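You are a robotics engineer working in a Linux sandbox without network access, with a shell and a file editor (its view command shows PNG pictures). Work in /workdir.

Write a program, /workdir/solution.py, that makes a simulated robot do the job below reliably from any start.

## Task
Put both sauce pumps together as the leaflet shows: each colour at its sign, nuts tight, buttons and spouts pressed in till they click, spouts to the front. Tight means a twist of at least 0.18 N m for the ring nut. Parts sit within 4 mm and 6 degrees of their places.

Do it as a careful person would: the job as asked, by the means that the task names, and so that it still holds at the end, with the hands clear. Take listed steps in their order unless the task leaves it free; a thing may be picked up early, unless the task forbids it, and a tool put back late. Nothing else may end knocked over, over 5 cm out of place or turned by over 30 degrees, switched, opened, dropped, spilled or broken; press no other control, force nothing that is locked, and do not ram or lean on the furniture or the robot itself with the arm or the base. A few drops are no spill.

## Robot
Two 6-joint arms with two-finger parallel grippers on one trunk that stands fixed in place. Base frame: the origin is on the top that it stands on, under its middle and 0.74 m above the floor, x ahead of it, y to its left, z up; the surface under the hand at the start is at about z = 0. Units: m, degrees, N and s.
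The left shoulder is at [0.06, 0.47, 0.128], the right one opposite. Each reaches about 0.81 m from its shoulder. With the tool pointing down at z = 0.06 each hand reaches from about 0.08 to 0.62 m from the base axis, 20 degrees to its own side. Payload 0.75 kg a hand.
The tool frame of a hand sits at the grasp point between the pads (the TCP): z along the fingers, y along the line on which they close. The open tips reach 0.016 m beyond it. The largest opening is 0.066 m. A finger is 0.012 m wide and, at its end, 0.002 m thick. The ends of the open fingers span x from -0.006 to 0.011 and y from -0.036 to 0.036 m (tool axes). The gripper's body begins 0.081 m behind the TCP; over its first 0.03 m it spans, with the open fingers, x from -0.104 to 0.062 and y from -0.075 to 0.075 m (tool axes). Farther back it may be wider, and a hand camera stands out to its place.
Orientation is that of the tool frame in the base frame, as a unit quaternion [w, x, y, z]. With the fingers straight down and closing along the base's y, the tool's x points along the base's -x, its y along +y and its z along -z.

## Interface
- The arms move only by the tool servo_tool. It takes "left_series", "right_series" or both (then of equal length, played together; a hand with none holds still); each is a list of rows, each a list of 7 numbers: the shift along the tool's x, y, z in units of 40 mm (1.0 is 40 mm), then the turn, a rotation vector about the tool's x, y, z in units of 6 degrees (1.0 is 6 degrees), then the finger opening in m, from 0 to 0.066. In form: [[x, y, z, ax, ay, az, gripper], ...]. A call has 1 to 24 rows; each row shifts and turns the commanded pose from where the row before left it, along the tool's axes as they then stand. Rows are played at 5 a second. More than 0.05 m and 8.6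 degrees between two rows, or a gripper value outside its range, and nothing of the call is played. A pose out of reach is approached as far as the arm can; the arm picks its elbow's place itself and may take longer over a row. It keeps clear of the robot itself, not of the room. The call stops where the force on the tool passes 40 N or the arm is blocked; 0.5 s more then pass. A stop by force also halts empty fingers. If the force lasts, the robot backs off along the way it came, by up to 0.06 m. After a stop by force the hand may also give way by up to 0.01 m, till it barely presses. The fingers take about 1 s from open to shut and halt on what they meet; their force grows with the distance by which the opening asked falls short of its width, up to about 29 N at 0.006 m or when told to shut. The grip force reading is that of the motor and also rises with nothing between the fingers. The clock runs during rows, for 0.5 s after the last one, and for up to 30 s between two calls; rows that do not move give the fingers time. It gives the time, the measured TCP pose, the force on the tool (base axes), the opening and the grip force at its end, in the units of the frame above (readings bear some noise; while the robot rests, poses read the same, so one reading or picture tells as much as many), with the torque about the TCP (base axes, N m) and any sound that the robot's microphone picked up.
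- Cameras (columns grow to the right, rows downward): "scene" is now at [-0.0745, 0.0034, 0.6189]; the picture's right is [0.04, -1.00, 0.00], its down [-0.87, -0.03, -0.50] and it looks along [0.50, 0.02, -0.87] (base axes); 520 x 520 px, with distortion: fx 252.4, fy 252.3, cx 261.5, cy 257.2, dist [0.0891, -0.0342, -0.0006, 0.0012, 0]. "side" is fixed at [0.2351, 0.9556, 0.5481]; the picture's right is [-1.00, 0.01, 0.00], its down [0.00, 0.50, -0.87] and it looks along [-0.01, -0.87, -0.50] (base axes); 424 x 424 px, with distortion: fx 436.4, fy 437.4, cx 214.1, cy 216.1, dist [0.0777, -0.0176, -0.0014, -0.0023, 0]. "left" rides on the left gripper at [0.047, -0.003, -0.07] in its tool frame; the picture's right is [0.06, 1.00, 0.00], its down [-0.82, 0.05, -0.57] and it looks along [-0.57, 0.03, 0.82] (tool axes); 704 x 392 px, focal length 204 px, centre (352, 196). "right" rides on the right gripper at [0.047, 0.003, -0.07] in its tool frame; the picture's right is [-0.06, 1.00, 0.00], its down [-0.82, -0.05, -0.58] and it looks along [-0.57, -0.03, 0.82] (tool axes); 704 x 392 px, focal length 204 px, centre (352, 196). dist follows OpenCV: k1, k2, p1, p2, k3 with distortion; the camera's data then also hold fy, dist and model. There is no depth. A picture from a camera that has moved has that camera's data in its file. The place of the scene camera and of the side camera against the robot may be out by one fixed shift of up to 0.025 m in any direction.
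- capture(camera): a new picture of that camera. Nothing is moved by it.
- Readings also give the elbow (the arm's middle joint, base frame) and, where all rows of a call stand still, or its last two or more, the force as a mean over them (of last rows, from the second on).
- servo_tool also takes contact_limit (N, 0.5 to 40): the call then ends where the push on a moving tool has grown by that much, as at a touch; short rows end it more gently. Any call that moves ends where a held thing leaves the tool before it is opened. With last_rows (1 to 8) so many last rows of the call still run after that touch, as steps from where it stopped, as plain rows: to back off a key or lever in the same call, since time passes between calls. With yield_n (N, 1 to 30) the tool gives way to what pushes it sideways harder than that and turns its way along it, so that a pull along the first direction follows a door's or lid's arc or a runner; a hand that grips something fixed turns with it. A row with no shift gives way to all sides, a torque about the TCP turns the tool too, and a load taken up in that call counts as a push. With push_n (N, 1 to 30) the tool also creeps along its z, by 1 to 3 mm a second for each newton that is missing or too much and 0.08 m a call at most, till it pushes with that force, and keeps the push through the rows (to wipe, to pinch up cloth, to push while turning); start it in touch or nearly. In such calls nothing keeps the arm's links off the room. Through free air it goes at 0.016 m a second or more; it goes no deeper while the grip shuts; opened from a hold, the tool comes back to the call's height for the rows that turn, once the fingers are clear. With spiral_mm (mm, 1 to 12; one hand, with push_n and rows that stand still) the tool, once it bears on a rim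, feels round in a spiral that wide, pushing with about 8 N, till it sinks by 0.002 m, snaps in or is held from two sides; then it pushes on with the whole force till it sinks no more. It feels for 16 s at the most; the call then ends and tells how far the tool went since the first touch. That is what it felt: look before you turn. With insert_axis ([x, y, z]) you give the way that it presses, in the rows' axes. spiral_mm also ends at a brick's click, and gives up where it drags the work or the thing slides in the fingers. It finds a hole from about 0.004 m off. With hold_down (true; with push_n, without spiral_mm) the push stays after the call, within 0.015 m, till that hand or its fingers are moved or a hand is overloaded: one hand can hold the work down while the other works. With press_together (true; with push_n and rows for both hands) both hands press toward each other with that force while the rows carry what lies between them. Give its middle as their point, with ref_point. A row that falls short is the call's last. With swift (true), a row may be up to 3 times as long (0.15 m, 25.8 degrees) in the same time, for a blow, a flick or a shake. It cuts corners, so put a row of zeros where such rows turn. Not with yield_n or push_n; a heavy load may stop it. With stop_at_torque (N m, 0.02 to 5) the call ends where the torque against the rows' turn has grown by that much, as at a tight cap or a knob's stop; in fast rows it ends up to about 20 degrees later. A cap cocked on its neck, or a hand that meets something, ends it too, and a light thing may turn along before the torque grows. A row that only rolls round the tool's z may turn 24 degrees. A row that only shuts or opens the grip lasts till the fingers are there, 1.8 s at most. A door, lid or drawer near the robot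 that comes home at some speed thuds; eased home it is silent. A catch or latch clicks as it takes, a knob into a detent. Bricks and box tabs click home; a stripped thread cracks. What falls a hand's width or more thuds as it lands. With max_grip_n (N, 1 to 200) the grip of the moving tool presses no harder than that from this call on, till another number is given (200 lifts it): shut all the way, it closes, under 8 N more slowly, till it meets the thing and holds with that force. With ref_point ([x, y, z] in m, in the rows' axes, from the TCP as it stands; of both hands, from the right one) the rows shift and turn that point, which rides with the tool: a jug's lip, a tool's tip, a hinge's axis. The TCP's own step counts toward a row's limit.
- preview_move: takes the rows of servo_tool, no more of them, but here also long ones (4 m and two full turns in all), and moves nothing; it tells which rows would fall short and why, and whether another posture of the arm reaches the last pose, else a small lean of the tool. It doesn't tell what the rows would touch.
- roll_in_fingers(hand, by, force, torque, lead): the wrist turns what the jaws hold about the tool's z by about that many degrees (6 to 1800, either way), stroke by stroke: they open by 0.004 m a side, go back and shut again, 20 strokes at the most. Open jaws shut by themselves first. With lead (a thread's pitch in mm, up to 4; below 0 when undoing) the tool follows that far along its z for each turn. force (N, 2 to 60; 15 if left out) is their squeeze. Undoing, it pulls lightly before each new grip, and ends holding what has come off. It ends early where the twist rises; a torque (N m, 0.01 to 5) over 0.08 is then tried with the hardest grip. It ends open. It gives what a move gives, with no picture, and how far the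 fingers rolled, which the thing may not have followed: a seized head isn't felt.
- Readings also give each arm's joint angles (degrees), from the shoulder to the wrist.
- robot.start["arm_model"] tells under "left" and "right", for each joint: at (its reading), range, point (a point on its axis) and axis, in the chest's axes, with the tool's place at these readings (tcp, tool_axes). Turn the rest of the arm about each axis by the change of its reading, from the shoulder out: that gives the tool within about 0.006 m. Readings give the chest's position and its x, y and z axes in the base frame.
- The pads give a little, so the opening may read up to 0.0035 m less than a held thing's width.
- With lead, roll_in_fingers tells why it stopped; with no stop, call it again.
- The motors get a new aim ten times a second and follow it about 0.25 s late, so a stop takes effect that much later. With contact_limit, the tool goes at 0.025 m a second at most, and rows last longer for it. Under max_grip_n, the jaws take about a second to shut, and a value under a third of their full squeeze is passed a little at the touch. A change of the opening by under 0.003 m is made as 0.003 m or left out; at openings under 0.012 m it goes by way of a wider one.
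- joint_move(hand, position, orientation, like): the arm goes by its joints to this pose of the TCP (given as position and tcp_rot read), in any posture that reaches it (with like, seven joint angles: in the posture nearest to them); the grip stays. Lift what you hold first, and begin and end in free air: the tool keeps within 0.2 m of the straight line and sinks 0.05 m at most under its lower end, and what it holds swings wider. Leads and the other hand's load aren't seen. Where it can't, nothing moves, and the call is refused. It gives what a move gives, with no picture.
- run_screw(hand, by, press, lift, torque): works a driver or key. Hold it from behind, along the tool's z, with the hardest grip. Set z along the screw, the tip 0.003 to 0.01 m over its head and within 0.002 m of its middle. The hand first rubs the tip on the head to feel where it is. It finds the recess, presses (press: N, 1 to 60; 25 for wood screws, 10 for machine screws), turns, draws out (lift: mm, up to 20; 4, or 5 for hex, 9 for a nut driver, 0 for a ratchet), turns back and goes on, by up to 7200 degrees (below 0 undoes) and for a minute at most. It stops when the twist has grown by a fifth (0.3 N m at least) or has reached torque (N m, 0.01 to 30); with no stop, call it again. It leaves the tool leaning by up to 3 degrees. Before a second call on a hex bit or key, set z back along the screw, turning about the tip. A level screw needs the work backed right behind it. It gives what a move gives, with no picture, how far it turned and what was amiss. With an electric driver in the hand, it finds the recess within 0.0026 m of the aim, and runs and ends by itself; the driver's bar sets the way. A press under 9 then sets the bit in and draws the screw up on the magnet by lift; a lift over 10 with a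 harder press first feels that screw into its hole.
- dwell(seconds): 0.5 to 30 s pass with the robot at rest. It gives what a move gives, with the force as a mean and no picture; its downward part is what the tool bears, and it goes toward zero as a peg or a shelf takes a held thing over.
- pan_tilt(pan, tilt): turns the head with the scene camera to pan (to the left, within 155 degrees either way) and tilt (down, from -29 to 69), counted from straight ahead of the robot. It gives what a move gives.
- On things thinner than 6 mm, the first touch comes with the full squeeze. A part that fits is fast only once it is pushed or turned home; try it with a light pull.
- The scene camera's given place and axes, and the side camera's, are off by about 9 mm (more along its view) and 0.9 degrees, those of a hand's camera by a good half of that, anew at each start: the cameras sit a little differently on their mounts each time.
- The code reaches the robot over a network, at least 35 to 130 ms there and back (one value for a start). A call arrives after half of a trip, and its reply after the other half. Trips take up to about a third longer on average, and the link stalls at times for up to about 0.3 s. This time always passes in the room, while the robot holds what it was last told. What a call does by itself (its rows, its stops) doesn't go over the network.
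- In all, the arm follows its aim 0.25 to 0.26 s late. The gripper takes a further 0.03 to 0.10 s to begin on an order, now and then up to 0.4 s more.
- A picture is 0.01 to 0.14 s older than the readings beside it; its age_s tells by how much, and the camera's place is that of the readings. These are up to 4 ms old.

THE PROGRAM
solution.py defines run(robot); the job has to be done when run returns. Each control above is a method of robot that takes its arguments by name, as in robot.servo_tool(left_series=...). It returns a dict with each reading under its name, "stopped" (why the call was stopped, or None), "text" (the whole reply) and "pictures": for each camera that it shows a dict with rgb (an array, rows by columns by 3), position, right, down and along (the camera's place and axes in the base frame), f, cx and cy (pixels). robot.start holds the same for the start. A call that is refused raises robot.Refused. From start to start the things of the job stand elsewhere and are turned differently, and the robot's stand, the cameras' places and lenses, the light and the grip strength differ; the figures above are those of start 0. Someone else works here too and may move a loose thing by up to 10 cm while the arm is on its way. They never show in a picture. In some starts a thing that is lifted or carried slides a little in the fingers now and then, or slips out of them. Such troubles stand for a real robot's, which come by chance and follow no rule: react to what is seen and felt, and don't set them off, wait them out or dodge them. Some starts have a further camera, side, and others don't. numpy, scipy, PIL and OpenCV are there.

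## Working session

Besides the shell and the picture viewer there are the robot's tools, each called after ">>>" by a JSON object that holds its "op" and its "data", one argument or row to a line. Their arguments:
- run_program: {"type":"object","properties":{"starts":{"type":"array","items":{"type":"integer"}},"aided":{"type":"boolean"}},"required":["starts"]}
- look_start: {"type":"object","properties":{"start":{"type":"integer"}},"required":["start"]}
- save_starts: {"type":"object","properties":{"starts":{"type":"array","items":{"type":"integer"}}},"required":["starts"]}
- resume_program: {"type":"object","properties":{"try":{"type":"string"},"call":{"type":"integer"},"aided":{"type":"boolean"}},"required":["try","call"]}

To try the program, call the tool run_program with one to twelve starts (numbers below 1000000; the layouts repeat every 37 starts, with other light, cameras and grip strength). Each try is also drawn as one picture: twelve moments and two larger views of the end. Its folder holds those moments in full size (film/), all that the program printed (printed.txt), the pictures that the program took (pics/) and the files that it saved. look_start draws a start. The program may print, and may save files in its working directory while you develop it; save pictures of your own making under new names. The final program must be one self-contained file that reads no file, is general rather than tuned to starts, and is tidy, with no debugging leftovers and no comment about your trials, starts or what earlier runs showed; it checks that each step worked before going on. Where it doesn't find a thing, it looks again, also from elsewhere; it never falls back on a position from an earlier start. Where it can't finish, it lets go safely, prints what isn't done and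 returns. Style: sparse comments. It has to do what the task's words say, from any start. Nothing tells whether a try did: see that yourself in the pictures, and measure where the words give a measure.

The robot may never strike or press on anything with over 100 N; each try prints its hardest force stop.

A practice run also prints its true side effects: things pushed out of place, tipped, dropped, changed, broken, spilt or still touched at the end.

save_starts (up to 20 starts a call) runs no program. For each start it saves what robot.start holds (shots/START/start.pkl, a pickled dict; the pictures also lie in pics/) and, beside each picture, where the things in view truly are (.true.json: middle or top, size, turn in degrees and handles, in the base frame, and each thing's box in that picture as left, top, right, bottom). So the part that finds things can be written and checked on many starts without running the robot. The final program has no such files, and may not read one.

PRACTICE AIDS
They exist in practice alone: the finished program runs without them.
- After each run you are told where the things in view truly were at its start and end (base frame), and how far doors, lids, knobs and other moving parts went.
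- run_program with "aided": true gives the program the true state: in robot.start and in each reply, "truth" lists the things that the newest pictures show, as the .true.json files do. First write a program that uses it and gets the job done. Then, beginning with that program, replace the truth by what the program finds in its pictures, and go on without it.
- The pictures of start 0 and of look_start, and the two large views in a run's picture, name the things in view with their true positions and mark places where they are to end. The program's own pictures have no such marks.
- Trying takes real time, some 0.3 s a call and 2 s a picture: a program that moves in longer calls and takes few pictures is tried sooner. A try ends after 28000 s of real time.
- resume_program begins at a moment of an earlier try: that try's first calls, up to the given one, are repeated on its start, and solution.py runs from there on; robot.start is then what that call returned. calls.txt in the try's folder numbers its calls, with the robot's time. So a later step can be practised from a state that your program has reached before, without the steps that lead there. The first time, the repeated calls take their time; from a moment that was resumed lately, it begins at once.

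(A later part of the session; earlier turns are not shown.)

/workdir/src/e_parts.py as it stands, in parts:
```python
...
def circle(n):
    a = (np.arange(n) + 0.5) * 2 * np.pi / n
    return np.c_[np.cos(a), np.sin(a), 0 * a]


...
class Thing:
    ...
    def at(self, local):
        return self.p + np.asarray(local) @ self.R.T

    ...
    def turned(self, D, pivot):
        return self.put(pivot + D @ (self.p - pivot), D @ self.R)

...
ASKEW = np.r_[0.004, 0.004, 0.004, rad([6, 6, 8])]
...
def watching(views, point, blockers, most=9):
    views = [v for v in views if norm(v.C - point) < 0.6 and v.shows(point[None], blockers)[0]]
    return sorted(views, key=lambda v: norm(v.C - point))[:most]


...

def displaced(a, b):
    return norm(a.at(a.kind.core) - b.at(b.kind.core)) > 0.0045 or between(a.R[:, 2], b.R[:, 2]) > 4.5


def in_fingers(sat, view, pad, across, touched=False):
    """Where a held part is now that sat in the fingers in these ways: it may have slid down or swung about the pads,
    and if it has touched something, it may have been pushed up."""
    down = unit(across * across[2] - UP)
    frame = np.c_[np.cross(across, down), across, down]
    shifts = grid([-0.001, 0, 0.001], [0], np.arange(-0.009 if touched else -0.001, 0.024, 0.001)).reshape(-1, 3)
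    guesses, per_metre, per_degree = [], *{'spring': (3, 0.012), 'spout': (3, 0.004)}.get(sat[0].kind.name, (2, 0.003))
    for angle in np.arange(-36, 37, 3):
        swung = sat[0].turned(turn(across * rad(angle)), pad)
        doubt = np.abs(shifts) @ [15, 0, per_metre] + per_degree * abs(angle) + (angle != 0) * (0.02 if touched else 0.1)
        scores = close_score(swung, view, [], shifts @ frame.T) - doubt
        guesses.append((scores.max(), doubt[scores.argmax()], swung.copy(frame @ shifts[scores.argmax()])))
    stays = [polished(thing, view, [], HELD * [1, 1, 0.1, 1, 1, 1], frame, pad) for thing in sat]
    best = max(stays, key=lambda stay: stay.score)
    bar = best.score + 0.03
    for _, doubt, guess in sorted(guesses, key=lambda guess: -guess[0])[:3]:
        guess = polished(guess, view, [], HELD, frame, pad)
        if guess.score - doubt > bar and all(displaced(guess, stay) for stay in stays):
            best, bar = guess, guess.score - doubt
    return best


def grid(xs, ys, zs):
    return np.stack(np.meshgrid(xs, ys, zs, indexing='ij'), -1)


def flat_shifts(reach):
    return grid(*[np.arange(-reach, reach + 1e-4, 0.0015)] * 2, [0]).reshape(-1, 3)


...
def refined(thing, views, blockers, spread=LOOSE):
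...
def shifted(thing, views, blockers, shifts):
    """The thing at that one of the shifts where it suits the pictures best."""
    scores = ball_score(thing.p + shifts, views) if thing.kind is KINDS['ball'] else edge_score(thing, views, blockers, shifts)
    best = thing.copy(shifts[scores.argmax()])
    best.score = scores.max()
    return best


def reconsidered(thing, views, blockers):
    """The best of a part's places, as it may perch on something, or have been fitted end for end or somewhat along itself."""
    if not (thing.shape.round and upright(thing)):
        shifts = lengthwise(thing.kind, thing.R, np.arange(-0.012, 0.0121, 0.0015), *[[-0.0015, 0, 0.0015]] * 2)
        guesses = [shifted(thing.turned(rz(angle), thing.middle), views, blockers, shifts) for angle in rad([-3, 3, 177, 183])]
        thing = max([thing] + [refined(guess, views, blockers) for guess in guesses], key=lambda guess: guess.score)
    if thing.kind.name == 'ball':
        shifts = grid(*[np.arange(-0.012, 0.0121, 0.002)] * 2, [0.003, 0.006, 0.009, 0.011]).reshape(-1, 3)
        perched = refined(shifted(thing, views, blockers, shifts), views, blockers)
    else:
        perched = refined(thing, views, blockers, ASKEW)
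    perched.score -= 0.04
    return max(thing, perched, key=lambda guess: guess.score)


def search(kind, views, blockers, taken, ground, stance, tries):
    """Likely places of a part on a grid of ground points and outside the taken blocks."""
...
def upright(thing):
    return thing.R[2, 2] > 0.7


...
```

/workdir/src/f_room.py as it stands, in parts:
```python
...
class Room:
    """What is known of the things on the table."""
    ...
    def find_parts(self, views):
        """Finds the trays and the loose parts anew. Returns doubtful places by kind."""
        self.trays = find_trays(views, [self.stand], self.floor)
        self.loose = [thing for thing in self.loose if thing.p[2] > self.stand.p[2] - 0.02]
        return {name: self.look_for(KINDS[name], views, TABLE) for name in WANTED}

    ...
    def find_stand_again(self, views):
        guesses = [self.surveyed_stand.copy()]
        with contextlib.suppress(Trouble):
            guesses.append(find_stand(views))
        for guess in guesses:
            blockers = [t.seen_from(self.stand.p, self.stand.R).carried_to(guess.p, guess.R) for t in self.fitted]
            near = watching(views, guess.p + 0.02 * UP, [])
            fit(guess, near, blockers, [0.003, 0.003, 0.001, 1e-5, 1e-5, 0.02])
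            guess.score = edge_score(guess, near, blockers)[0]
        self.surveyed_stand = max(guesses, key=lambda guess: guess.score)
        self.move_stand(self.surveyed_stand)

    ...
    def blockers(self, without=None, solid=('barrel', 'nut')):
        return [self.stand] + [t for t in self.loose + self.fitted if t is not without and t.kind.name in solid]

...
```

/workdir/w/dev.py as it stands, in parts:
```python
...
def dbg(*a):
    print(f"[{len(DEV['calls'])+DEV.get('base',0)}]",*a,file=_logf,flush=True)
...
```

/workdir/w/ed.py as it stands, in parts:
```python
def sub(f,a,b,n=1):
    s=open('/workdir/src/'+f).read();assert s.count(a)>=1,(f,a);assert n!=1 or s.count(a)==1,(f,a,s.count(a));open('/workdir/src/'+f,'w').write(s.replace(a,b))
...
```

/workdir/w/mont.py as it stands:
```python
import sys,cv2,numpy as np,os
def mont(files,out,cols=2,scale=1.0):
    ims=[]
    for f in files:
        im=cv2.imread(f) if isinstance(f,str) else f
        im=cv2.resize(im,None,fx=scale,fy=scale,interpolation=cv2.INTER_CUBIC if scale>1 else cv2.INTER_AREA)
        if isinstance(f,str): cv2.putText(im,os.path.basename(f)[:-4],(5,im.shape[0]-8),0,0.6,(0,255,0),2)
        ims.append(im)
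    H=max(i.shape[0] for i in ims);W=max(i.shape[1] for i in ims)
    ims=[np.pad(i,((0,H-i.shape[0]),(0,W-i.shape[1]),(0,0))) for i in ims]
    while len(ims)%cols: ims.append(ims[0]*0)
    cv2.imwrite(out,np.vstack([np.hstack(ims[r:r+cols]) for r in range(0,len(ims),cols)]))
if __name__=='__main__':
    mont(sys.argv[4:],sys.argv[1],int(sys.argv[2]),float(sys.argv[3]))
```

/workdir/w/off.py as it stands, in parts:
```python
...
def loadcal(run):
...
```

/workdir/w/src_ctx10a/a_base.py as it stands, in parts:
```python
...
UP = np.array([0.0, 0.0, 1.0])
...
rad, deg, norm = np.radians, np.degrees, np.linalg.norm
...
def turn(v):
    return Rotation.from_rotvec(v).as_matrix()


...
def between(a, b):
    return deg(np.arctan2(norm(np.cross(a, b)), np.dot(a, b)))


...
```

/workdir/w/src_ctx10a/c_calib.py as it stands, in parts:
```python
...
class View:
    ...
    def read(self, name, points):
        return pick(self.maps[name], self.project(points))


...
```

```bash
cd /workdir; cat w/off.py; cat w/shc.py; cat w/t26.py; cat w/t31.py; cat w/t32.py
```

```text
# offline helpers: exec(open('w/off.py').read())
import glob,os,pickle,time,json,sys
for _f in sorted(glob.glob('/workdir/src/*.py')): exec(compile(open(_f).read(),_f,'exec'))
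np.set_printoptions(precision=2,suppress=True,linewidth=200)
sys.path.insert(0,'/workdir/w')
from mont import mont
from scipy.optimize import least_squares
def load(run,lazy=False):
    if not os.path.isdir(run): run=sorted(glob.glob('/workdir/runs/'+run))[-1]
    D=pickle.load(open(run+'/log.pkl','rb'))
    files=[f for f in glob.glob(run+'/pics/*.png') if not os.path.basename(f).startswith('000_') and ('left' in f[-10:] or 'right' in f[-10:])]
    files.sort(key=lambda f:int(os.path.basename(f).split('_')[0]))
    files=files[len(files)-len(D['views']):]
    V=[]
    for f,d in zip(files,D['views']):
        v=View.__new__(View);v.__dict__.update(d);v.file=f
        if not lazy: v.rgb=cv2.imread(f)[:,:,::-1].copy()
        V.append(v)
        if not lazy and not hasattr(v,'free'):
            if not hasattr(v,'hand') or getattr(v,'tag','')=='grip': v.other=getattr(v,'hand',None);v.hand=forward(v.side,v.q)[:2];C,R=v.C,v.R;v.C,v.R=v.told;v.free=v.free_mask(8);v.C,v.R=C,R
            else: v.free=v.free_mask(2)
    D['run']=run
    return D,V
def draw(v,pts,s=1,im=None,col=(0,255,0),line=False):
    if im is None: im=cv2.resize(v.rgb[:,:,::-1],None,fx=s,fy=s,interpolation=cv2.INTER_CUBIC)
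    uv=(v.project(np.asarray(pts).reshape(-1,3))+0.5)*s-0.5
    for u in uv:
        if abs(u).max()<1e4: cv2.circle(im,(int(u[0]*8),int(u[1]*8)),6,col,-1,cv2.LINE_AA,3)
    return im
def truth0(s): 
    T={}
    for c in('scene','left','right','side'):
        for t in json.load(open(f'/workdir/shots/{s%37}/pics/000_{c}.true.json'))['things']: T[(t['name'],tuple(t['centre']))]=t
    return list(T.values())
def samp(im,uv):
    uv=uv.astype(np.float32);return cv2.remap(im,uv[...,0].reshape(len(uv),-1),uv[...,1].reshape(len(uv),-1),cv2.INTER_CUBIC,borderMode=cv2.BORDER_REPLICATE)
def fitcirc(VV,c,r,half=None,rng=(5,3,2,1.5,1.5),sign=0,fix=None,verbose=True):
    """half: 'near'/'far' to use only part; sign: +1 brighter outside"""
    x=np.r_[c,r].astype(float);a=np.linspace(0,2*np.pi,72,endpoint=False);e=np.c_[np.cos(a),np.sin(a),0*a]
    for k in rng:
        obs=[]
        for v in VV:
            if not hasattr(v,'fl'): v.fl=cv2.GaussianBlur(v.rgb.astype(np.float32),(0,0),0.6)
            P=x[:3]+x[3]*e;u=v.project(P);t=unit(v.project(P+1e-4*np.c_[-e[:,1],e[:,0],0*a])-u);n=np.c_[t[:,1],-t[:,0]]
            n*=np.sign(((v.project(P+1e-4*e)-u)*n).sum(1))[:,None]
            s=np.arange(-k-.5,k+.6,0.25);pr=samp(v.fl,u[:,None]+s[None,:,None]*n[:,None])
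            g=pr[:,4:]-pr[:,:-4];s=s[2:-2]
            g=norm(g,axis=2) if sign==0 else sign*g.sum(2)
            j=g.argmax(1);ok=(j>0)&(j<len(s)-1)&(g.max(1)>4)&(u[:,1]>3)&(u[:,1]<170)&(u[:,0]>3)&(u[:,0]<700)
            d=(e*unit(v.C-P)).sum(1)
            if half=='near': ok&=d>0.1
            if half=='far': ok&=d<-0.1
            obs.append((v,e[ok],u[ok]+s[j[ok],None]*n[ok],n[ok]))
        def res(y):
            return np.r_[np.concatenate([((v.project(y[:3]+y[3]*ee)-u)*n).sum(1) for v,ee,u,n in obs]),[] if fix is None else [(y[i]-val)*1e5 for i,val in fix.items()]]
        o=least_squares(res,x,loss='cauchy',f_scale=0.4,x_scale=1e-3);x=o.x
    if verbose: print('c',x[:3]*1000,'D %.2f'%(x[3]*2000),'n',len(o.fun),'mad %.2f'%np.median(abs(o.fun)))
    return x
def circ(c,r,n=48):
    a=np.linspace(0,2*np.pi,n,endpoint=False);return np.array(c)+r*np.c_[np.cos(a),np.sin(a),0*a]
def crop(v,p,pts=None,s=4,w=352,h=352,flip=True,cols=None):
    u=v.project(np.array(p,float));k=-s if flip else s
    M=np.array([[k,0,w/2-k*u[0]],[0,k,h/2-k*u[1]]]);im=cv2.warpAffine(np.ascontiguousarray(v.rgb[:,:,::-1]),M,(w,h),flags=cv2.INTER_CUBIC)
    if pts is not None:
        for q in v.project(np.asarray(pts).reshape(-1,3))@M[:,:2].T+M[:,2]:
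            if abs(q).max()<1e4: cv2.circle(im,(int(q[0]*8),int(q[1]*8)),7,(0,255,0),-1,cv2.LINE_AA,3)
    return im
def ortho(v,z,x0,x1,y0,y1,res=0.001,A=np.eye(3),c=np.zeros(3)):
    X,Y=np.meshgrid(np.arange(x0,x1,res),np.arange(y1,y0,-res));P=np.dstack([X,Y,0*X])@A.T+np.r_[c[:2],z]
    u=v.project(P).astype(np.float32);return cv2.remap(np.ascontiguousarray(v.rgb[:,:,::-1]),u[...,0],u[...,1],cv2.INTER_LINEAR)
def loadba(run):
    D,V=load(run);E,CR=pickle.load(open(D['run']+'/ba.pkl','rb'));D['E2']=E
    for v,(C,R) in zip(V,CR): v.C,v.R=C,R
    return D,V
def rzmap(VV,c,rmax,z0,z1,res=0.00025):
    rs=np.arange(0.001,rmax,res);zs=np.arange(z1,z0,-res);a=np.linspace(0,2*np.pi,48,endpoint=False);e=np.c_[np.cos(a),np.sin(a),0*a]
    S=np.zeros((len(zs),len(rs)));N=S*0+1e-9
    for v in VV:
        g=cv2.GaussianBlur(np.sqrt(v.rgb.astype(np.float32)),(0,0),0.6)
        gx,gy=cv2.Sobel(g,-1,1,0,ksize=1),cv2.Sobel(g,-1,0,1,ksize=1)
        for ee in e:
            P=np.r_[c[:2],0]+rs[None,:,None]*ee+zs[:,None,None]*UP
            u=v.project(P);t=unit(v.project(P+1e-4*np.cross(UP,ee))-u);u=u.astype(np.float32)
            X,Y=(cv2.remap(k,u[...,0],u[...,1],cv2.INTER_CUBIC) for k in (gx,gy))
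            n=norm(X*t[...,1:]-Y*t[...,:1],axis=2);al=norm(X*t[...,:1]+Y*t[...,1:],axis=2)
            ok=(u[...,1]>2)&(u[...,1]<150)
            S+=ok*np.sqrt(np.maximum(n-2*al,0));N+=ok
    return S/N,rs,zs
def showrz(S,rs,zs,zref=0,k=3):
    pk=(S==ndimage.maximum_filter(S,7))&(S>0.45*S.max());o=sorted([(round(S[i,j],2),round(rs[j]*1000,1),round((zs[i]-zref)*1000,1)) for i,j in zip(*np.nonzero(pk))])[::-1][:12]
    print(' '.join(f'(r{r} z{z} {s})' for s,r,z in o))
    im=cv2.applyColorMap((S/S.max()*255).astype(np.uint8),cv2.COLORMAP_INFERNO);im=cv2.resize(im,None,fx=k,fy=k)
    res=rs[1]-rs[0]
    for r in range(5,int(rs[-1]*1000),5): cv2.putText(im,str(r),(int((r/1000-rs[0])/res*k)-6,12),0,.4,(255,255,255));cv2.line(im,(int((r/1000-rs[0])/res*k),0),(int((r/1000-rs[0])/res*k),5000),(90,90,90))
    for z in range(-50,200,10):
        y=int((zs[0]-zref-z/1000)/res*k);cv2.line(im,(0,y),(5000,y),(90,90,90));cv2.putText(im,str(z),(0,y),0,.4,(255,255,255))
    return im
def vplane(v,c,d,s0,s1,z0,z1,k=5,grid=True):
    S,Z=np.meshgrid(np.arange(s0,s1,1/k),np.arange(z1,z0,-1/k));P=np.array(c)+S[...,None]*np.array(d)/1000+Z[...,None]*UP/1000
    u=v.project(P).astype(np.float32);im=cv2.remap(np.ascontiguousarray(v.rgb[:,:,::-1]),u[...,0],u[...,1],cv2.INTER_CUBIC)
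    if grid:
      for s in range(-200,200,10):
        for z in range(-200,200,10): cv2.circle(im,(int((s-s0)*k),int((z1-z)*k)),2 if s==0 or z==0 else 1,(0,255,0),-1)
    return im

def loadcal(run):
    D,V=load(run);f=D['run']+'/cal.pkl'
    if not os.path.exists(f):
        S=[v for v in V if not hasattr(v,'tag')][:34]
        for v in S: v.place(np.zeros(15))
        pickle.dump(calibrate(S,match_features(S)),open(f,'wb'))
    D['E'],D['X']=pickle.load(open(f,'rb'))
    for v in V: v.place(D['E'][v.side])
    D['start']=int(D['run'].split('start')[-1]);return D,V
def restore(run,n=None):
    d=sorted(glob.glob('/workdir/runs/*'+run))[-1];fs=sorted(glob.glob(d+'/state*.pkl'),key=lambda f:int(f.split('state')[-1][:-4]))
    f=fs[-1] if n is None else f'{d}/state{n}.pkl'
    src=open('/workdir/w/dev.py').read();exec(src[src.index('def dev_restore'):src.index('#END_RESTORE')],globals())
    class RB: start=None
    D=pickle.load(open(d+'/log.pkl','rb'));n=int(f.split('state')[-1][:-4])-D.get('base',0);RB.start=[c[2] for c in D['calls'][:n] if 'clock' in c[2]][-1]
    job=Job(RB);dev_restore(job,pickle.load(open(f,'rb')));job.D=D;return job
def dbg(*a): print(*a)
def show(*a,**k): pass
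def dev_truth(*a): pass
def dev_error(*a): return ''
def dev_seated(*a): pass
def dev_state(*a): pass
def dev_loose(*a): return ""
# shc.py run:call,call .. -> the show pictures made at these calls (all of them), w/a.png
import sys,glob,cv2,re;sys.path.insert(0,'/workdir/w');from mont import mont
F=[]
for spec in sys.argv[1:]:
    r,c=spec.split(':');d=sorted(glob.glob('/workdir/runs/*'+r))[-1];fs=sorted(glob.glob(d+'/**/show*.jpg',recursive=True))
    L=[int(re.match(r'\[(\d+)',l).group(1)) for l in open(d+'/dbg.txt') if re.match(r'\[\d+\]\s+(stand moved|relocate|in hand|seated|rod|tight )',l)]
    assert len(L)==len(fs),(len(L),len(fs))
    F+=[f for f,n in zip(fs,L) if n in set(map(int,c.split(',')))]
mont([cv2.imread(f) for f in F],'/workdir/w/a.png',min(4,len(F)),1)
# survey perception on recorded runs, with the present code
exec(open('w/off.py').read())
exec(open('/workdir/w/dev.py').read().split('#END_RESTORE')[1])
for run in sys.argv[1:]:
    D,V=loadcal(run);V=V[:34];t0=time.time();rm=Room(V,D['X']);d=rm.find_parts(V)
    T=truth0(D['start']);ts=[t for t in T if t['name']=='sauce stand'][0];off=rm.stand.p-np.r_[ts['centre'][:2],.1257];o=[]
    for t in rm.loose:
        C=[np.array(x['centre'])+off for x in T if x['name']==_NM.get(t.kind.name,t.kind.name)];e=min((_mid(t)-c for c in C),key=norm)
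        o.append('%s%d'%(t.kind.sort[:3],t.score*100)+('(!%.0f,%.0f)'%(norm(e[:2])*1000,e[2]*1000) if norm(e[:2])>.009 or abs(e[2])>.004 else ''))
    print(run,len(rm.trays),*o,{k:(rm.missing(KINDS[k]),d[k][:3]) for k in WANTED if rm.missing(KINDS[k])},'%.0fs'%(time.time()-t0),flush=True)
# in_fingers replay: python3 w/t31.py glob [kinds]
exec(open('w/off.py').read())
if len(sys.argv)>3: exec(open(sys.argv[3]).read())
import collections
kinds=sys.argv[2].split(',') if len(sys.argv)>2 and sys.argv[2]!='all' else None
res=collections.defaultdict(list)
for run in sorted(sum((glob.glob('runs/'+g) for g in sys.argv[1].split(',')),[])):
    D,V=load(run,lazy=True);g=None
    def ld(v): v.rgb=cv2.imread(v.file)[:,:,::-1].copy();v.free=v.free_mask(2)
    for i,v in enumerate(V):
        if not getattr(v,'held',None): g=None;continue
        K=KINDS[v.held[0]]
        if K.name=='ball' or kinds and K.sort not in kinds: continue
        if g is None:
            g=Thing(K.shape,v.held[1],v.held[2],K);k=0
            if K.name=='spout':
                w=V[i-1];ld(w);g=polished(g.carried_to(*w.hand),w,[],STANDING,pivot=w.hand[0]+w.hand[1]@PAD).seen_from(*w.hand);w.__dict__.pop('maps',None)
            if K.name=='spring': ld(V[i-1]);g.pattern=coil_pattern(g.carried_to(*V[i-1].hand),V[i-1],UNMOVED)[0]
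        k+=1
        if k>4: continue
        ld(v);p,R=v.hand;t=g.carried_to(p,R);pad=p+R@PAD;down=unit(R[:,1]*R[2,1]-UP)
        now=in_fingers([t],v,pad,R[:,1]);bad=displaced(now,t);row=[t.score*0+now.score,bad]
        if bad: print(run[5:],v.call,K.sort,((now.p-t.p)@R*1000).round(1),deg(turn_of(R.T@now.R@t.R.T@R)).round(0),'%.2f'%now.score,'w %.1f'%(v.opening*1000))
        if k in (2,3) and K.name!='spring':
            for fake in (t.copy(-0.007*down),t.copy(-0.013*down),t.turned(turn(R[:,1]*rad(12)*(-1)**k),pad)):
                row.append(norm(in_fingers([fake],v,pad,R[:,1]).p-t.p)<0.004)
        else: row+=[np.nan]*3
        res[K.sort].append(row);v.__dict__.pop('maps',None);v.rgb=v.free=None
for k,r in res.items(): r=np.array(r,float);print(k,len(r),'score',np.percentile(r[:,0],[5,50]),'false',r[:,1].sum(),'found',np.nanmean(r[:,2:],0))
# montage of held parts: glob kind k
exec(open('w/off.py').read())
ims=[]
for run in sorted(sum((glob.glob('runs/'+g) for g in sys.argv[1].split(',')),[])):
    D,V=load(run,lazy=True);g=None
    for i,v in enumerate(V):
        if not getattr(v,'held',None): g=None;continue
        K=KINDS[v.held[0]]
        if K.sort!=sys.argv[2]: continue
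        if g is None: g=Thing(K.shape,v.held[1],v.held[2],K);k=0
        k+=1
        if k!=int(sys.argv[3]): continue
        v.rgb=cv2.imread(v.file)[:,:,::-1].copy();v.free=v.free_mask(2);t=g.carried_to(*v.hand)
        im=crop(v,v.hand[0]+v.hand[1]@[0,0,.01],t.edges(v,[])[0],s=1.6,w=130,h=520);cv2.putText(im,run.split('start')[1]+':'+str(v.call),(3,14),0,.5,(255,255,0),2);ims.append(im)
mont(ims[:24],'w/a.png',12,1)
```

```bash
cd /workdir; python3 w/shc.py 035_start66:213,221,223,227,229,232,239,241; sed -n 203,207p runs/035_start66/dbg.txt | cut -c1-150; sed -n 318,326p runs/035_start66/dbg.txt | cut -c1-150;  sed -n 356,366p runs/035_start66/dbg.txt | cut -c1-250
```

```text
[379] TROUBLE the yellow plunger does not go in
[382]   in hand [0.35 0.49 0.04] [-0.13  0.26  0.04] score 0.25 width 8.6 ERR -5,-1,0 t2/10
[382]   stand moved [ 0.27 -0.28 -0.19] -0.1 score 0.58 n 142
[385]   hone [-0.19 -0.01 -0.81] lean 0.2
[386]   in hand [0.51 0.99 0.06] [-0.3   0.43  0.1 ] score 0.27 width 8.6 ERR -6,-1,-0 t0/11
[546]   BLOCKED
[548]   in hand [-0.08  0.3  -0.01] [-0.07  0.02 -0.  ] score 0.28 width 8.6 ERR -5,-2,-0 t4/9
[548] TROUBLE the yellow plunger does not go in
[551]   in hand [-0.1   0.9  -0.01] [-0.26 -0.08 -0.04] score 0.29 width 8.6 ERR -4,2,-0 t3/8
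[555]   in hand [0.16 0.63 0.02] [-0.19  0.19  0.06] score 0.31 width 8.6 ERR -5,2,-0 t0/11
[556]   set down [ 1.28 -1.01  1.25] tilt 8
[559]   relocate [-2.02  1.24  0.02] score 0.47
[559] STEP plunger red 0.2 [0.2, 0.1]
[559] take right red plunger tilt 8 [ 0.21 -0.15  0.  ] 
[602] STATE 602
[602] STEP nut yellow 0.6 [0.6, 0.6, 0.6, 1.0]
[602] take left nut tilt 2 [0.3  0.34 0.01] 
[604]   relocate [0.96 0.35 0.01] score 0.04
[604] TROUBLE the nut is not where it was
[678] LOOKED 32 {} but60 but79 nut63 nut56 spo55 spo43
[678] STEP nut red 0.7 [0.6, 0.6, 0.7, 1.1]
[678] take right nut tilt 1 [ 0.3  -0.19  0.01] 
[680]   relocate [-0.56 -0.17 -0.04] score 0.43
[685]   miss [ 0.82  0.5  -0.87] width 50.4 ERR -0,-0,-1 t0/0
[688]   in hand [0.08 0.13 0.  ] [-0.07 -0.02  0.  ] score 0.46 width 50.4 ERR -1,-0,-1 t0/0
```

View /workdir/w/a.png

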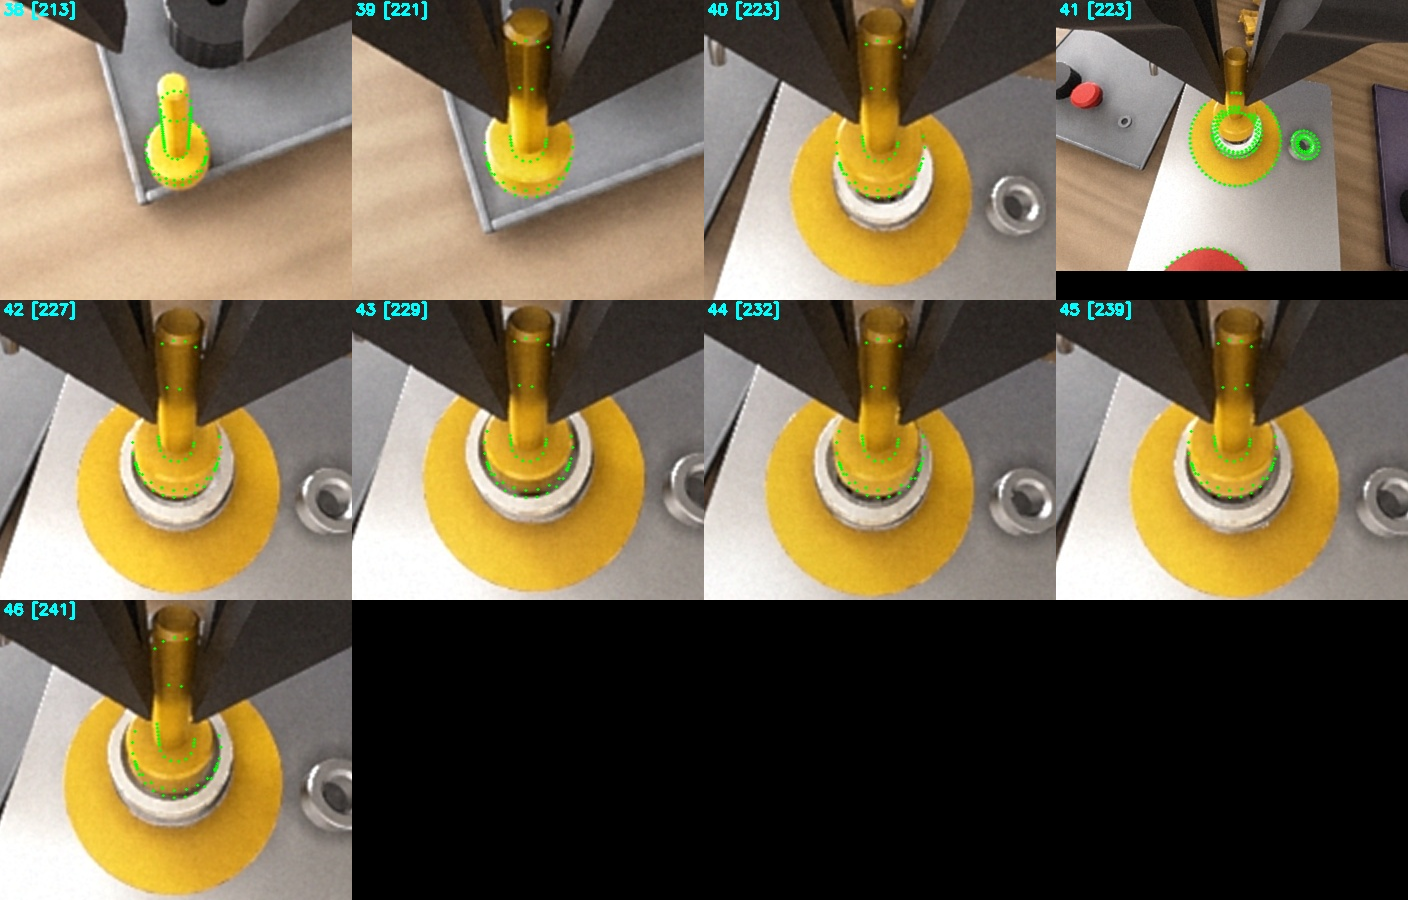

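```bash
cd /workdir; export OMP_NUM_THREADS=1; cat w/ed.py; cat > w/t46.py <<'X'
exec(open('w/off.py').read())
exec(open('/workdir/w/dev.py').read().split('#END_RESTORE')[1])
for run in sys.argv[1:]:
    D,V=loadcal(run);V=V[:34];rm=Room(V,D['X']);d=rm.find_parts(V)
    for t in rm.loose:
        if t.kind.name=='ball' or not upright(t) or not t.shape.round: continue
        near=watching(V,t.at(t.kind.core),rm.blockers(t));bl=rm.blockers(t);t0=time.time()
        shifts=grid(*[np.arange(-0.006,0.0061,0.0015)]*2,[0.002]).reshape(-1,3)
        G=[shifted(t.turned(turn(a*rad(9)),t.middle),near,bl,shifts) for a in circle(8)]
        g=max(G,key=lambda g:g.score);r=refined(g,near,bl,ASKEW)
        print(run,t.kind.name,'%.2f t%.0f'%(t.score,between(t.R[:,2],UP)),np.array([g.score for g in G]),'-> %.2f t%.0f'%(r.score,between(r.R[:,2],UP)),(r.p-t.p)*1000,'%.2fs'%(time.time()-t0))
X
python3 w/t46.py 035_start66 034_start29
```

```text
def sub(f,a,b,n=1):
    s=open('/workdir/src/'+f).read();assert s.count(a)>=1,(f,a);assert n!=1 or s.count(a)==1,(f,a,s.count(a));open('/workdir/src/'+f,'w').write(s.replace(a,b))
def cut(f,a,b,new):
    s=open('/workdir/src/'+f).read();assert s.count(a)==1,(f,a,s.count(a));i=s.index(a);j=s.index(b,i+1) if b else len(s);open('/workdir/src/'+f,'w').write(s[:i]+new+s[j:])
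035_start66 red button 0.71 t1 [0.68 0.67 0.65 0.65 0.66 0.67 0.68 0.68] -> 0.71 t2 [ 0.08  0.28 -0.02] 0.18s
035_start66 yellow button 0.78 t1 [0.77 0.76 0.76 0.75 0.76 0.76 0.77 0.78] -> 0.78 t2 [0.15 0.23 0.03] 0.18s
035_start66 red plunger 0.55 t0 [0.4  0.33 0.35 0.34 0.36 0.29 0.34 0.31] -> 0.54 t0 [-0.02  0.04  0.13] 0.10s
035_start66 yellow plunger 0.33 t1 [0.43 0.48 0.41 0.3  0.32 0.26 0.29 0.35] -> 0.51 t9 [-1.75  0.33 -0.57] 0.12s
035_start66 nut 0.57 t2 [0.53 0.53 0.52 0.53 0.5  0.5  0.51 0.53] -> 0.56 t3 [-0.1   0.57  0.26] 0.13s
035_start66 nut 0.54 t1 [0.47 0.48 0.48 0.49 0.48 0.46 0.44 0.46] -> 0.54 t1 [ 0.1  -0.06 -0.08] 0.15s
035_start66 barrel 0.69 t0 [0.46 0.46 0.42 0.44 0.42 0.46 0.46 0.49] -> 0.69 t0 [-0.    0.01 -0.  ] 0.20s
035_start66 barrel 0.57 t1 [0.43 0.44 0.43 0.46 0.4  0.46 0.48 0.46] -> 0.57 t1 [0.01 0.04 0.01] 0.19s
035_start66 spring 0.44 t2 [0.38 0.41 0.41 0.39 0.36 0.38 0.39 0.38] -> 0.42 t2 [-3.58 -0.2   0.13] 0.15s
035_start66 spring 0.39 t0 [0.29 0.31 0.31 0.29 0.29 0.33 0.31 0.27] -> 0.37 t4 [ 3.26 -1.05  0.44] 0.15s
034_start29 red button 0.77 t2 [0.74 0.74 0.72 0.71 0.72 0.73 0.73 0.74] -> 0.77 t3 [0.17 0.24 0.08] 0.18s
034_start29 yellow button 0.71 t1 [0.72 0.71 0.72 0.71 0.72 0.72 0.73 0.73] -> 0.71 t2 [0.15 0.26 0.02] 0.17s
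034_start29 red plunger 0.50 t0 [0.37 0.31 0.33 0.34 0.34 0.28 0.32 0.3 ] -> 0.49 t1 [-0.15 -0.11  0.85] 0.10s
034_start29 yellow plunger 0.34 t3 [0.44 0.46 0.42 0.33 0.32 0.27 0.29 0.35] -> 0.51 t9 [-1.5   0.27  0.31] 0.14s
034_start29 nut 0.65 t1 [0.63 0.61 0.61 0.6  0.58 0.59 0.59 0.62] -> 0.64 t2 [-0.14 -0.17  0.11] 0.12s
034_start29 nut 0.48 t1 [0.42 0.42 0.42 0.43 0.43 0.42 0.41 0.4 ] -> 0.48 t1 [0.12 0.   0.02] 0.15s
034_start29 barrel 0.60 t0 [0.43 0.43 0.39 0.41 0.38 0.44 0.44 0.45] -> 0.60 t0 [ 0.    0.01 -0.01] 0.20s
034_start29 barrel 0.60 t1 [0.43 0.45 0.43 0.46 0.41 0.47 0.5  0.48] -> 0.60 t1 [0.01 0.03 0.04] 0.19s
034_start29 spring 0.44 t1 [0.35 0.37 0.39 0.37 0.35 0.36 0.38 0.36] -> 0.43 t2 [ 0.04 -0.41  0.17] 0.15s
034_start29 spring 0.43 t0 [0.33 0.37 0.37 0.33 0.3  0.34 0.34 0.31] -> 0.41 t2 [-1.52  0.23 -0.09] 0.16s
```

```bash
cd /workdir; export OMP_NUM_THREADS=1; cp -r src w/src_ctx11a; python3 - <<'X'
exec(open('/workdir/w/ed.py').read())
sub('e_parts.py',"""        perched = refined(thing, views, blockers, ASKEW)
""","""        shifts = flat_shifts(0.006) + 0.002 * UP
        leaning = [shifted(thing.turned(turn(axis * rad(9)), thing.middle), views, blockers, shifts) for axis in circle(8)]
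        perched = best_of(refined(guess, views, blockers, ASKEW) for guess in (thing, best_of(leaning)))
""")
sub('e_parts.py',"""    return max(thing, perched, key=lambda guess: guess.score)""","""    return best_of([thing, perched])""")
sub('e_parts.py',"""max([thing] + [refined(guess, views, blockers) for guess in guesses], key=lambda guess: guess.score)""","""best_of([thing] + [refined(guess, views, blockers) for guess in guesses])""")
sub('e_parts.py',"""max(stays, key=lambda stay: stay.score)""","best_of(stays)")
sub('f_room.py',"""max(guesses, key=lambda guess: guess.score)""","best_of(guesses)")
sub('e_parts.py',"""def displaced(a, b):""","""def best_of(guesses):
    return max(guesses, key=lambda guess: guess.score)


def displaced(a, b):""")
X
python3 - <<'X'
import glob,re,collections
R=collections.defaultdict(list)
for f in sorted(glob.glob('/workdir/runs/03[0-5]_*/dbg.txt')+glob.glob('/workdir/runs/02[89]_*/dbg.txt')):
    n=0;sort=None
    for l in open(f):
        m=re.search(r'STEP (\w+)',l)
        if m:
            if sort: R[sort].append((n,f.split('/')[-2]))
            sort,n=m.group(1),0
        n+='BLOCKED' in l
    if sort: R[sort].append((n,f.split('/')[-2]))
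for k,v in R.items(): print(k,len(v),[x for x in v if x[0]])
X
python3 w/t26.py 035_start66 034_start29 030_start31 030_start15 028_start4 032_start19
```

```text
barrel 75 [(1, '030_start5')]
ball 74 []
spring 68 []
plunger 83 [(28, '035_start66')]
nut 72 [(1, '032_start45')]
button 71 [(2, '028_start6'), (1, '028_start7'), (3, '030_start15'), (6, '030_start8'), (5, '030_start9'), (1, '032_start33'), (5, '032_start45'), (4, '034_start20')]
spout 74 [(1, '032_start45'), (1, '033_start24'), (2, '034_start12')]
035_start66 2 but70 but77 plu54 plu46 nut56 nut53 bar69 bar56 spo52 spo42 spr44 spr39 bal58 bal49 {} 76s
034_start29 2 but76 but70 plu49 plu46 nut64 nut48 bar60 bar60 spo50 spo50 spr43 spr42 bal51 bal42 {} 26s
030_start31 2 but66 but75 plu63 plu62 nut61 nut55 bar71 bar57 spo52 spo39 spr50 spr34 bal60 bal45 {} 77s
030_start15 2 but67 but75 plu64 plu57 nut60 nut49 bar68 bar60 spo52 spo47 spr51 spr41 bal60 bal58 {} 20s
028_start4 2 but67 but69 plu63 plu62 nut58 nut57 bar68 bar62 spo57 spo50 spr48 spr41 bal57 bal52 {} 19s
032_start19 2 but71 but78 plu53 plu61 nut57 nut47 bar65 bar45 spo54 spo47 spr52 spr42 bal61 bal49 {} 19s
```

```bash
cd /workdir; awk '/STEP spout/{f=1} f{print}' runs/035_start21/dbg.txt | cut -c1-190 | head -70
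```

```text
[504] STEP spout red 1.6 [2.0, 2.0, inf, inf]
[504] take left spout tilt 15 [0.43 0.12 0.01] 
[509]   relocate [ 0.4  -0.69 -0.01] score 0.44
[514]   miss [ 0.49 -0.27  0.52] width 9.5 ERR -1,2,1 t1/2
[517]   in hand [-0.15  0.2   0.04] [-0.11 -0.08 -0.01] score 0.48 width 9.5 ERR -1,1,2 t1/2
[520]   in hand [ 0.65  0.2  -0.17] [-0.22  1.2  -0.18] score 0.54 width 9.5 ERR -3,0,-1 t14/14
[520]   stand moved [-1.78  0.68 -0.07] 0.1 score 0.56 n 178
[526]   hone [ 0.46  0.05 -1.44] lean 0.2
[527]   in hand [ 0.8   0.48 -0.24] [-0.21  1.45  0.02] score 0.42 width 9.5 ERR -1,1,0 t0/0
[530]   in hand [ 0.28  0.41 -0.07] [-0.78  0.22 -1.46] score 0.33 width 9.5 ERR -1,2,1 t1/3
[530]   sunk [ -0.1    0.26 -10.68] [ 2.7 -7.7  4. ]
[533]   relocate [-1.75  0.23 -0.02] score 0.47
[533] STEP spout yellow 2.0 [inf, 2.0, 0.8, 0.7]
[533] take right spout tilt 2 [ 0.4  -0.49  0.  ] 
[536]   relocate [-2.33  1.05  0.06] score 0.51
[542]   miss [-1.06 -0.16  0.53] width 9.5 ERR 4,1,-3 t1/1
[545]   in hand [-0.14 -0.32  0.  ] [ 0.04 -0.19  0.16] score 0.30 width 9.5 ERR 3,-0,-3 t1/1
[547]   in hand [ 0.02  0.18 -0.  ] [ 0.03  0.04 -0.65] score 0.30 width 9.5 ERR 2,-2,-1 t7/9
[547]   stand moved [-0.15 -0.44  0.15] 0.1 score 0.45 n 170
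[551]   hone [0.31 0.5  1.43] lean 0.5
[552]   in hand [0.03 0.28 0.  ] [-0.04 -0.05 -0.24] score 0.27 width 9.5 ERR 0,0,-1 t0/2
[555]   in hand [-0.01  0.28  0.  ] [-0.06 -0.01 -0.6 ] score 0.26 width 9.5 ERR -0,0,-1 t2/3
[555]   sunk [ -2.2   -0.24 -12.68] [3.6 5.1 3.3]
[556]   press 6 [ 296.65 -150.02  125.35] [ 4.5  5.8 16.9] [ 0.02 -0.    0.24 -0.03 -0.07  0.01]
[557]   EXTRA {'heard': 'snap'}
[557]   press 10 [ 296.61 -150.86  124.01] [ 2.  -1.1 14.7] [-0.09  0.05  0.43  0.04 -0.13 -0.05]
[561]   stand moved [ 0.28 -0.05  0.02] 0.1 score 0.26 n 114
[561]   seated spout 1.46
[561]    T spout [ 264. -150.  162.] tilt 0 dyaw 2 stand [341. -88.  71.] -89.0
[561] STATE 561
[561] STEP spout red 0.8 [0.8]
[561] take right spout tilt 8 [ 0.29 -0.03  0.13] 
[563]   relocate [-0.35  1.13 -0.01] score 0.48
[568]   miss [-0.12 -0.49  0.27] width 9.5 ERR -5,3,4 t0/5
[571]   in hand [-0.16  0.02  0.02] [-0.01 -0.24  0.22] score 0.25 width 9.5 ERR -3,4,4 t0/5
[574]   in hand [-0.12  0.03  0.01] [-0.03 -0.01  0.12] score 0.28 width 9.5 ERR 6,-1,4 t2/7
[574]   stand moved [-0.48 -0.06  0.18] -0.0 score 0.48 n 121
[576]   hone [ 0.04 -0.44 -0.06] lean 0.4
[577]   in hand [ 0.08  0.01 -0.01] [0.13 0.01 0.5 ] score 0.28 width 9.5 ERR 6,-1,4 t0/6
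[579]   in hand MOVED [-0.06 -0.47  5.21] [-0.09  0.17 -0.02] score 0.37 width 9.5 ERR 5,-1,0 t1/8
[579]   sunk [  0.35  -0.15 -13.92] [ -7.5 -13.5  -8.1]
[580]   press 6 [296.99 -29.23 125.22] [10.7 15.  22.1] [ 0.02 -0.22  0.58 -0.1  -0.42  0.03]
[581]   press 10 [296.84 -29.31 125.14] [ 1.9  3.1 15.2] [-0.01 -0.22  0.62 -0.01 -0.41 -0.03]
[582]   press 14 [296.87 -29.47 125.03] [ 0.5  1.5 17.2] [-0.   -0.25  0.68 -0.06 -0.44 -0.04]
[583]   press 18 [296.83 -29.52 124.79] [ 3.2  5.1 20.9] [-0.08 -0.21  0.67  0.09 -0.41 -0.06]
[584]   press 22 [296.72 -29.77 122.76] [ 5.1  8.2 23. ] [-0.08 -0.08  0.86  0.09 -0.51 -0.02]
[585]   press 26 [296.57 -29.86 120.13] [ 1.2  1.9 18.3] [-0.08  0.12  1.02  0.11 -0.62  0.02]
[586]   press 30 [296.44 -29.92 119.77] [-2.1 -4.5 18.6] [-0.14  0.14  1.08  0.25 -0.64  0.  ]
[587]   press 34 [296.54 -29.86 119.57] [ 6.2 10.4 28.9] [-0.17  0.14  1.11  0.3  -0.69 -0.01]
[588]   press 38 [296.63 -29.77 119.16] [ 3.7  4.7 27.9] [-0.18  0.2   1.09  0.3  -0.7  -0.02]
[589]   STOP servo_tool stopped in row 2 (right hand): the force on the tool passed its limit at 40 N (the readings are from after the stop); the commanded pose is now the me
[589]   EXTRA {'heard': 'snap', 'stops so far': '1, the hardest at 40 N', 'stopped in row 2 (right hand)': 'the force on the tool passed its limit at 40 N (the readings are from after the st
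[589]   press 42 [299.27 -30.4  116.17] [6.  9.7 5.4] [-0.4   0.3   1.48  0.13 -1.21 -0.22]
[590]   EXTRA {'stops so far': '1, the hardest at 40 N'}
[591]   EXTRA {'stops so far': '1, the hardest at 40 N'}
[592]   EXTRA {'stops so far': '1, the hardest at 40 N'}
[593]   stand moved [-0.25 -0.1   0.02] -0.1 score 0.47 n 107
[593]   seated spout 2.04
[593]    T spout [263. -28. 162.] tilt 0 dyaw -2 stand [341. -88.  71.] -89.0
[593] STATE 593
[594]   EXTRA {'stops so far': '1, the hardest at 40 N'}
[595]   EXTRA {'stops so far': '1, the hardest at 40 N'}
[596]   EXTRA {'stops so far': '1, the hardest at 40 N'}
[597]   EXTRA {'stops so far': '1, the hardest at 40 N'}
[598]   EXTRA {'stops so far': '1, the hardest at 40 N'}
[598] DONE 1136.4 []
[598] MEM 375 CPU 136
```

```bash
cd /workdir; python3 w/shc.py 035_start21:517,527,533,536,545,552,563,571,577,579
```

```text
(no output)
```

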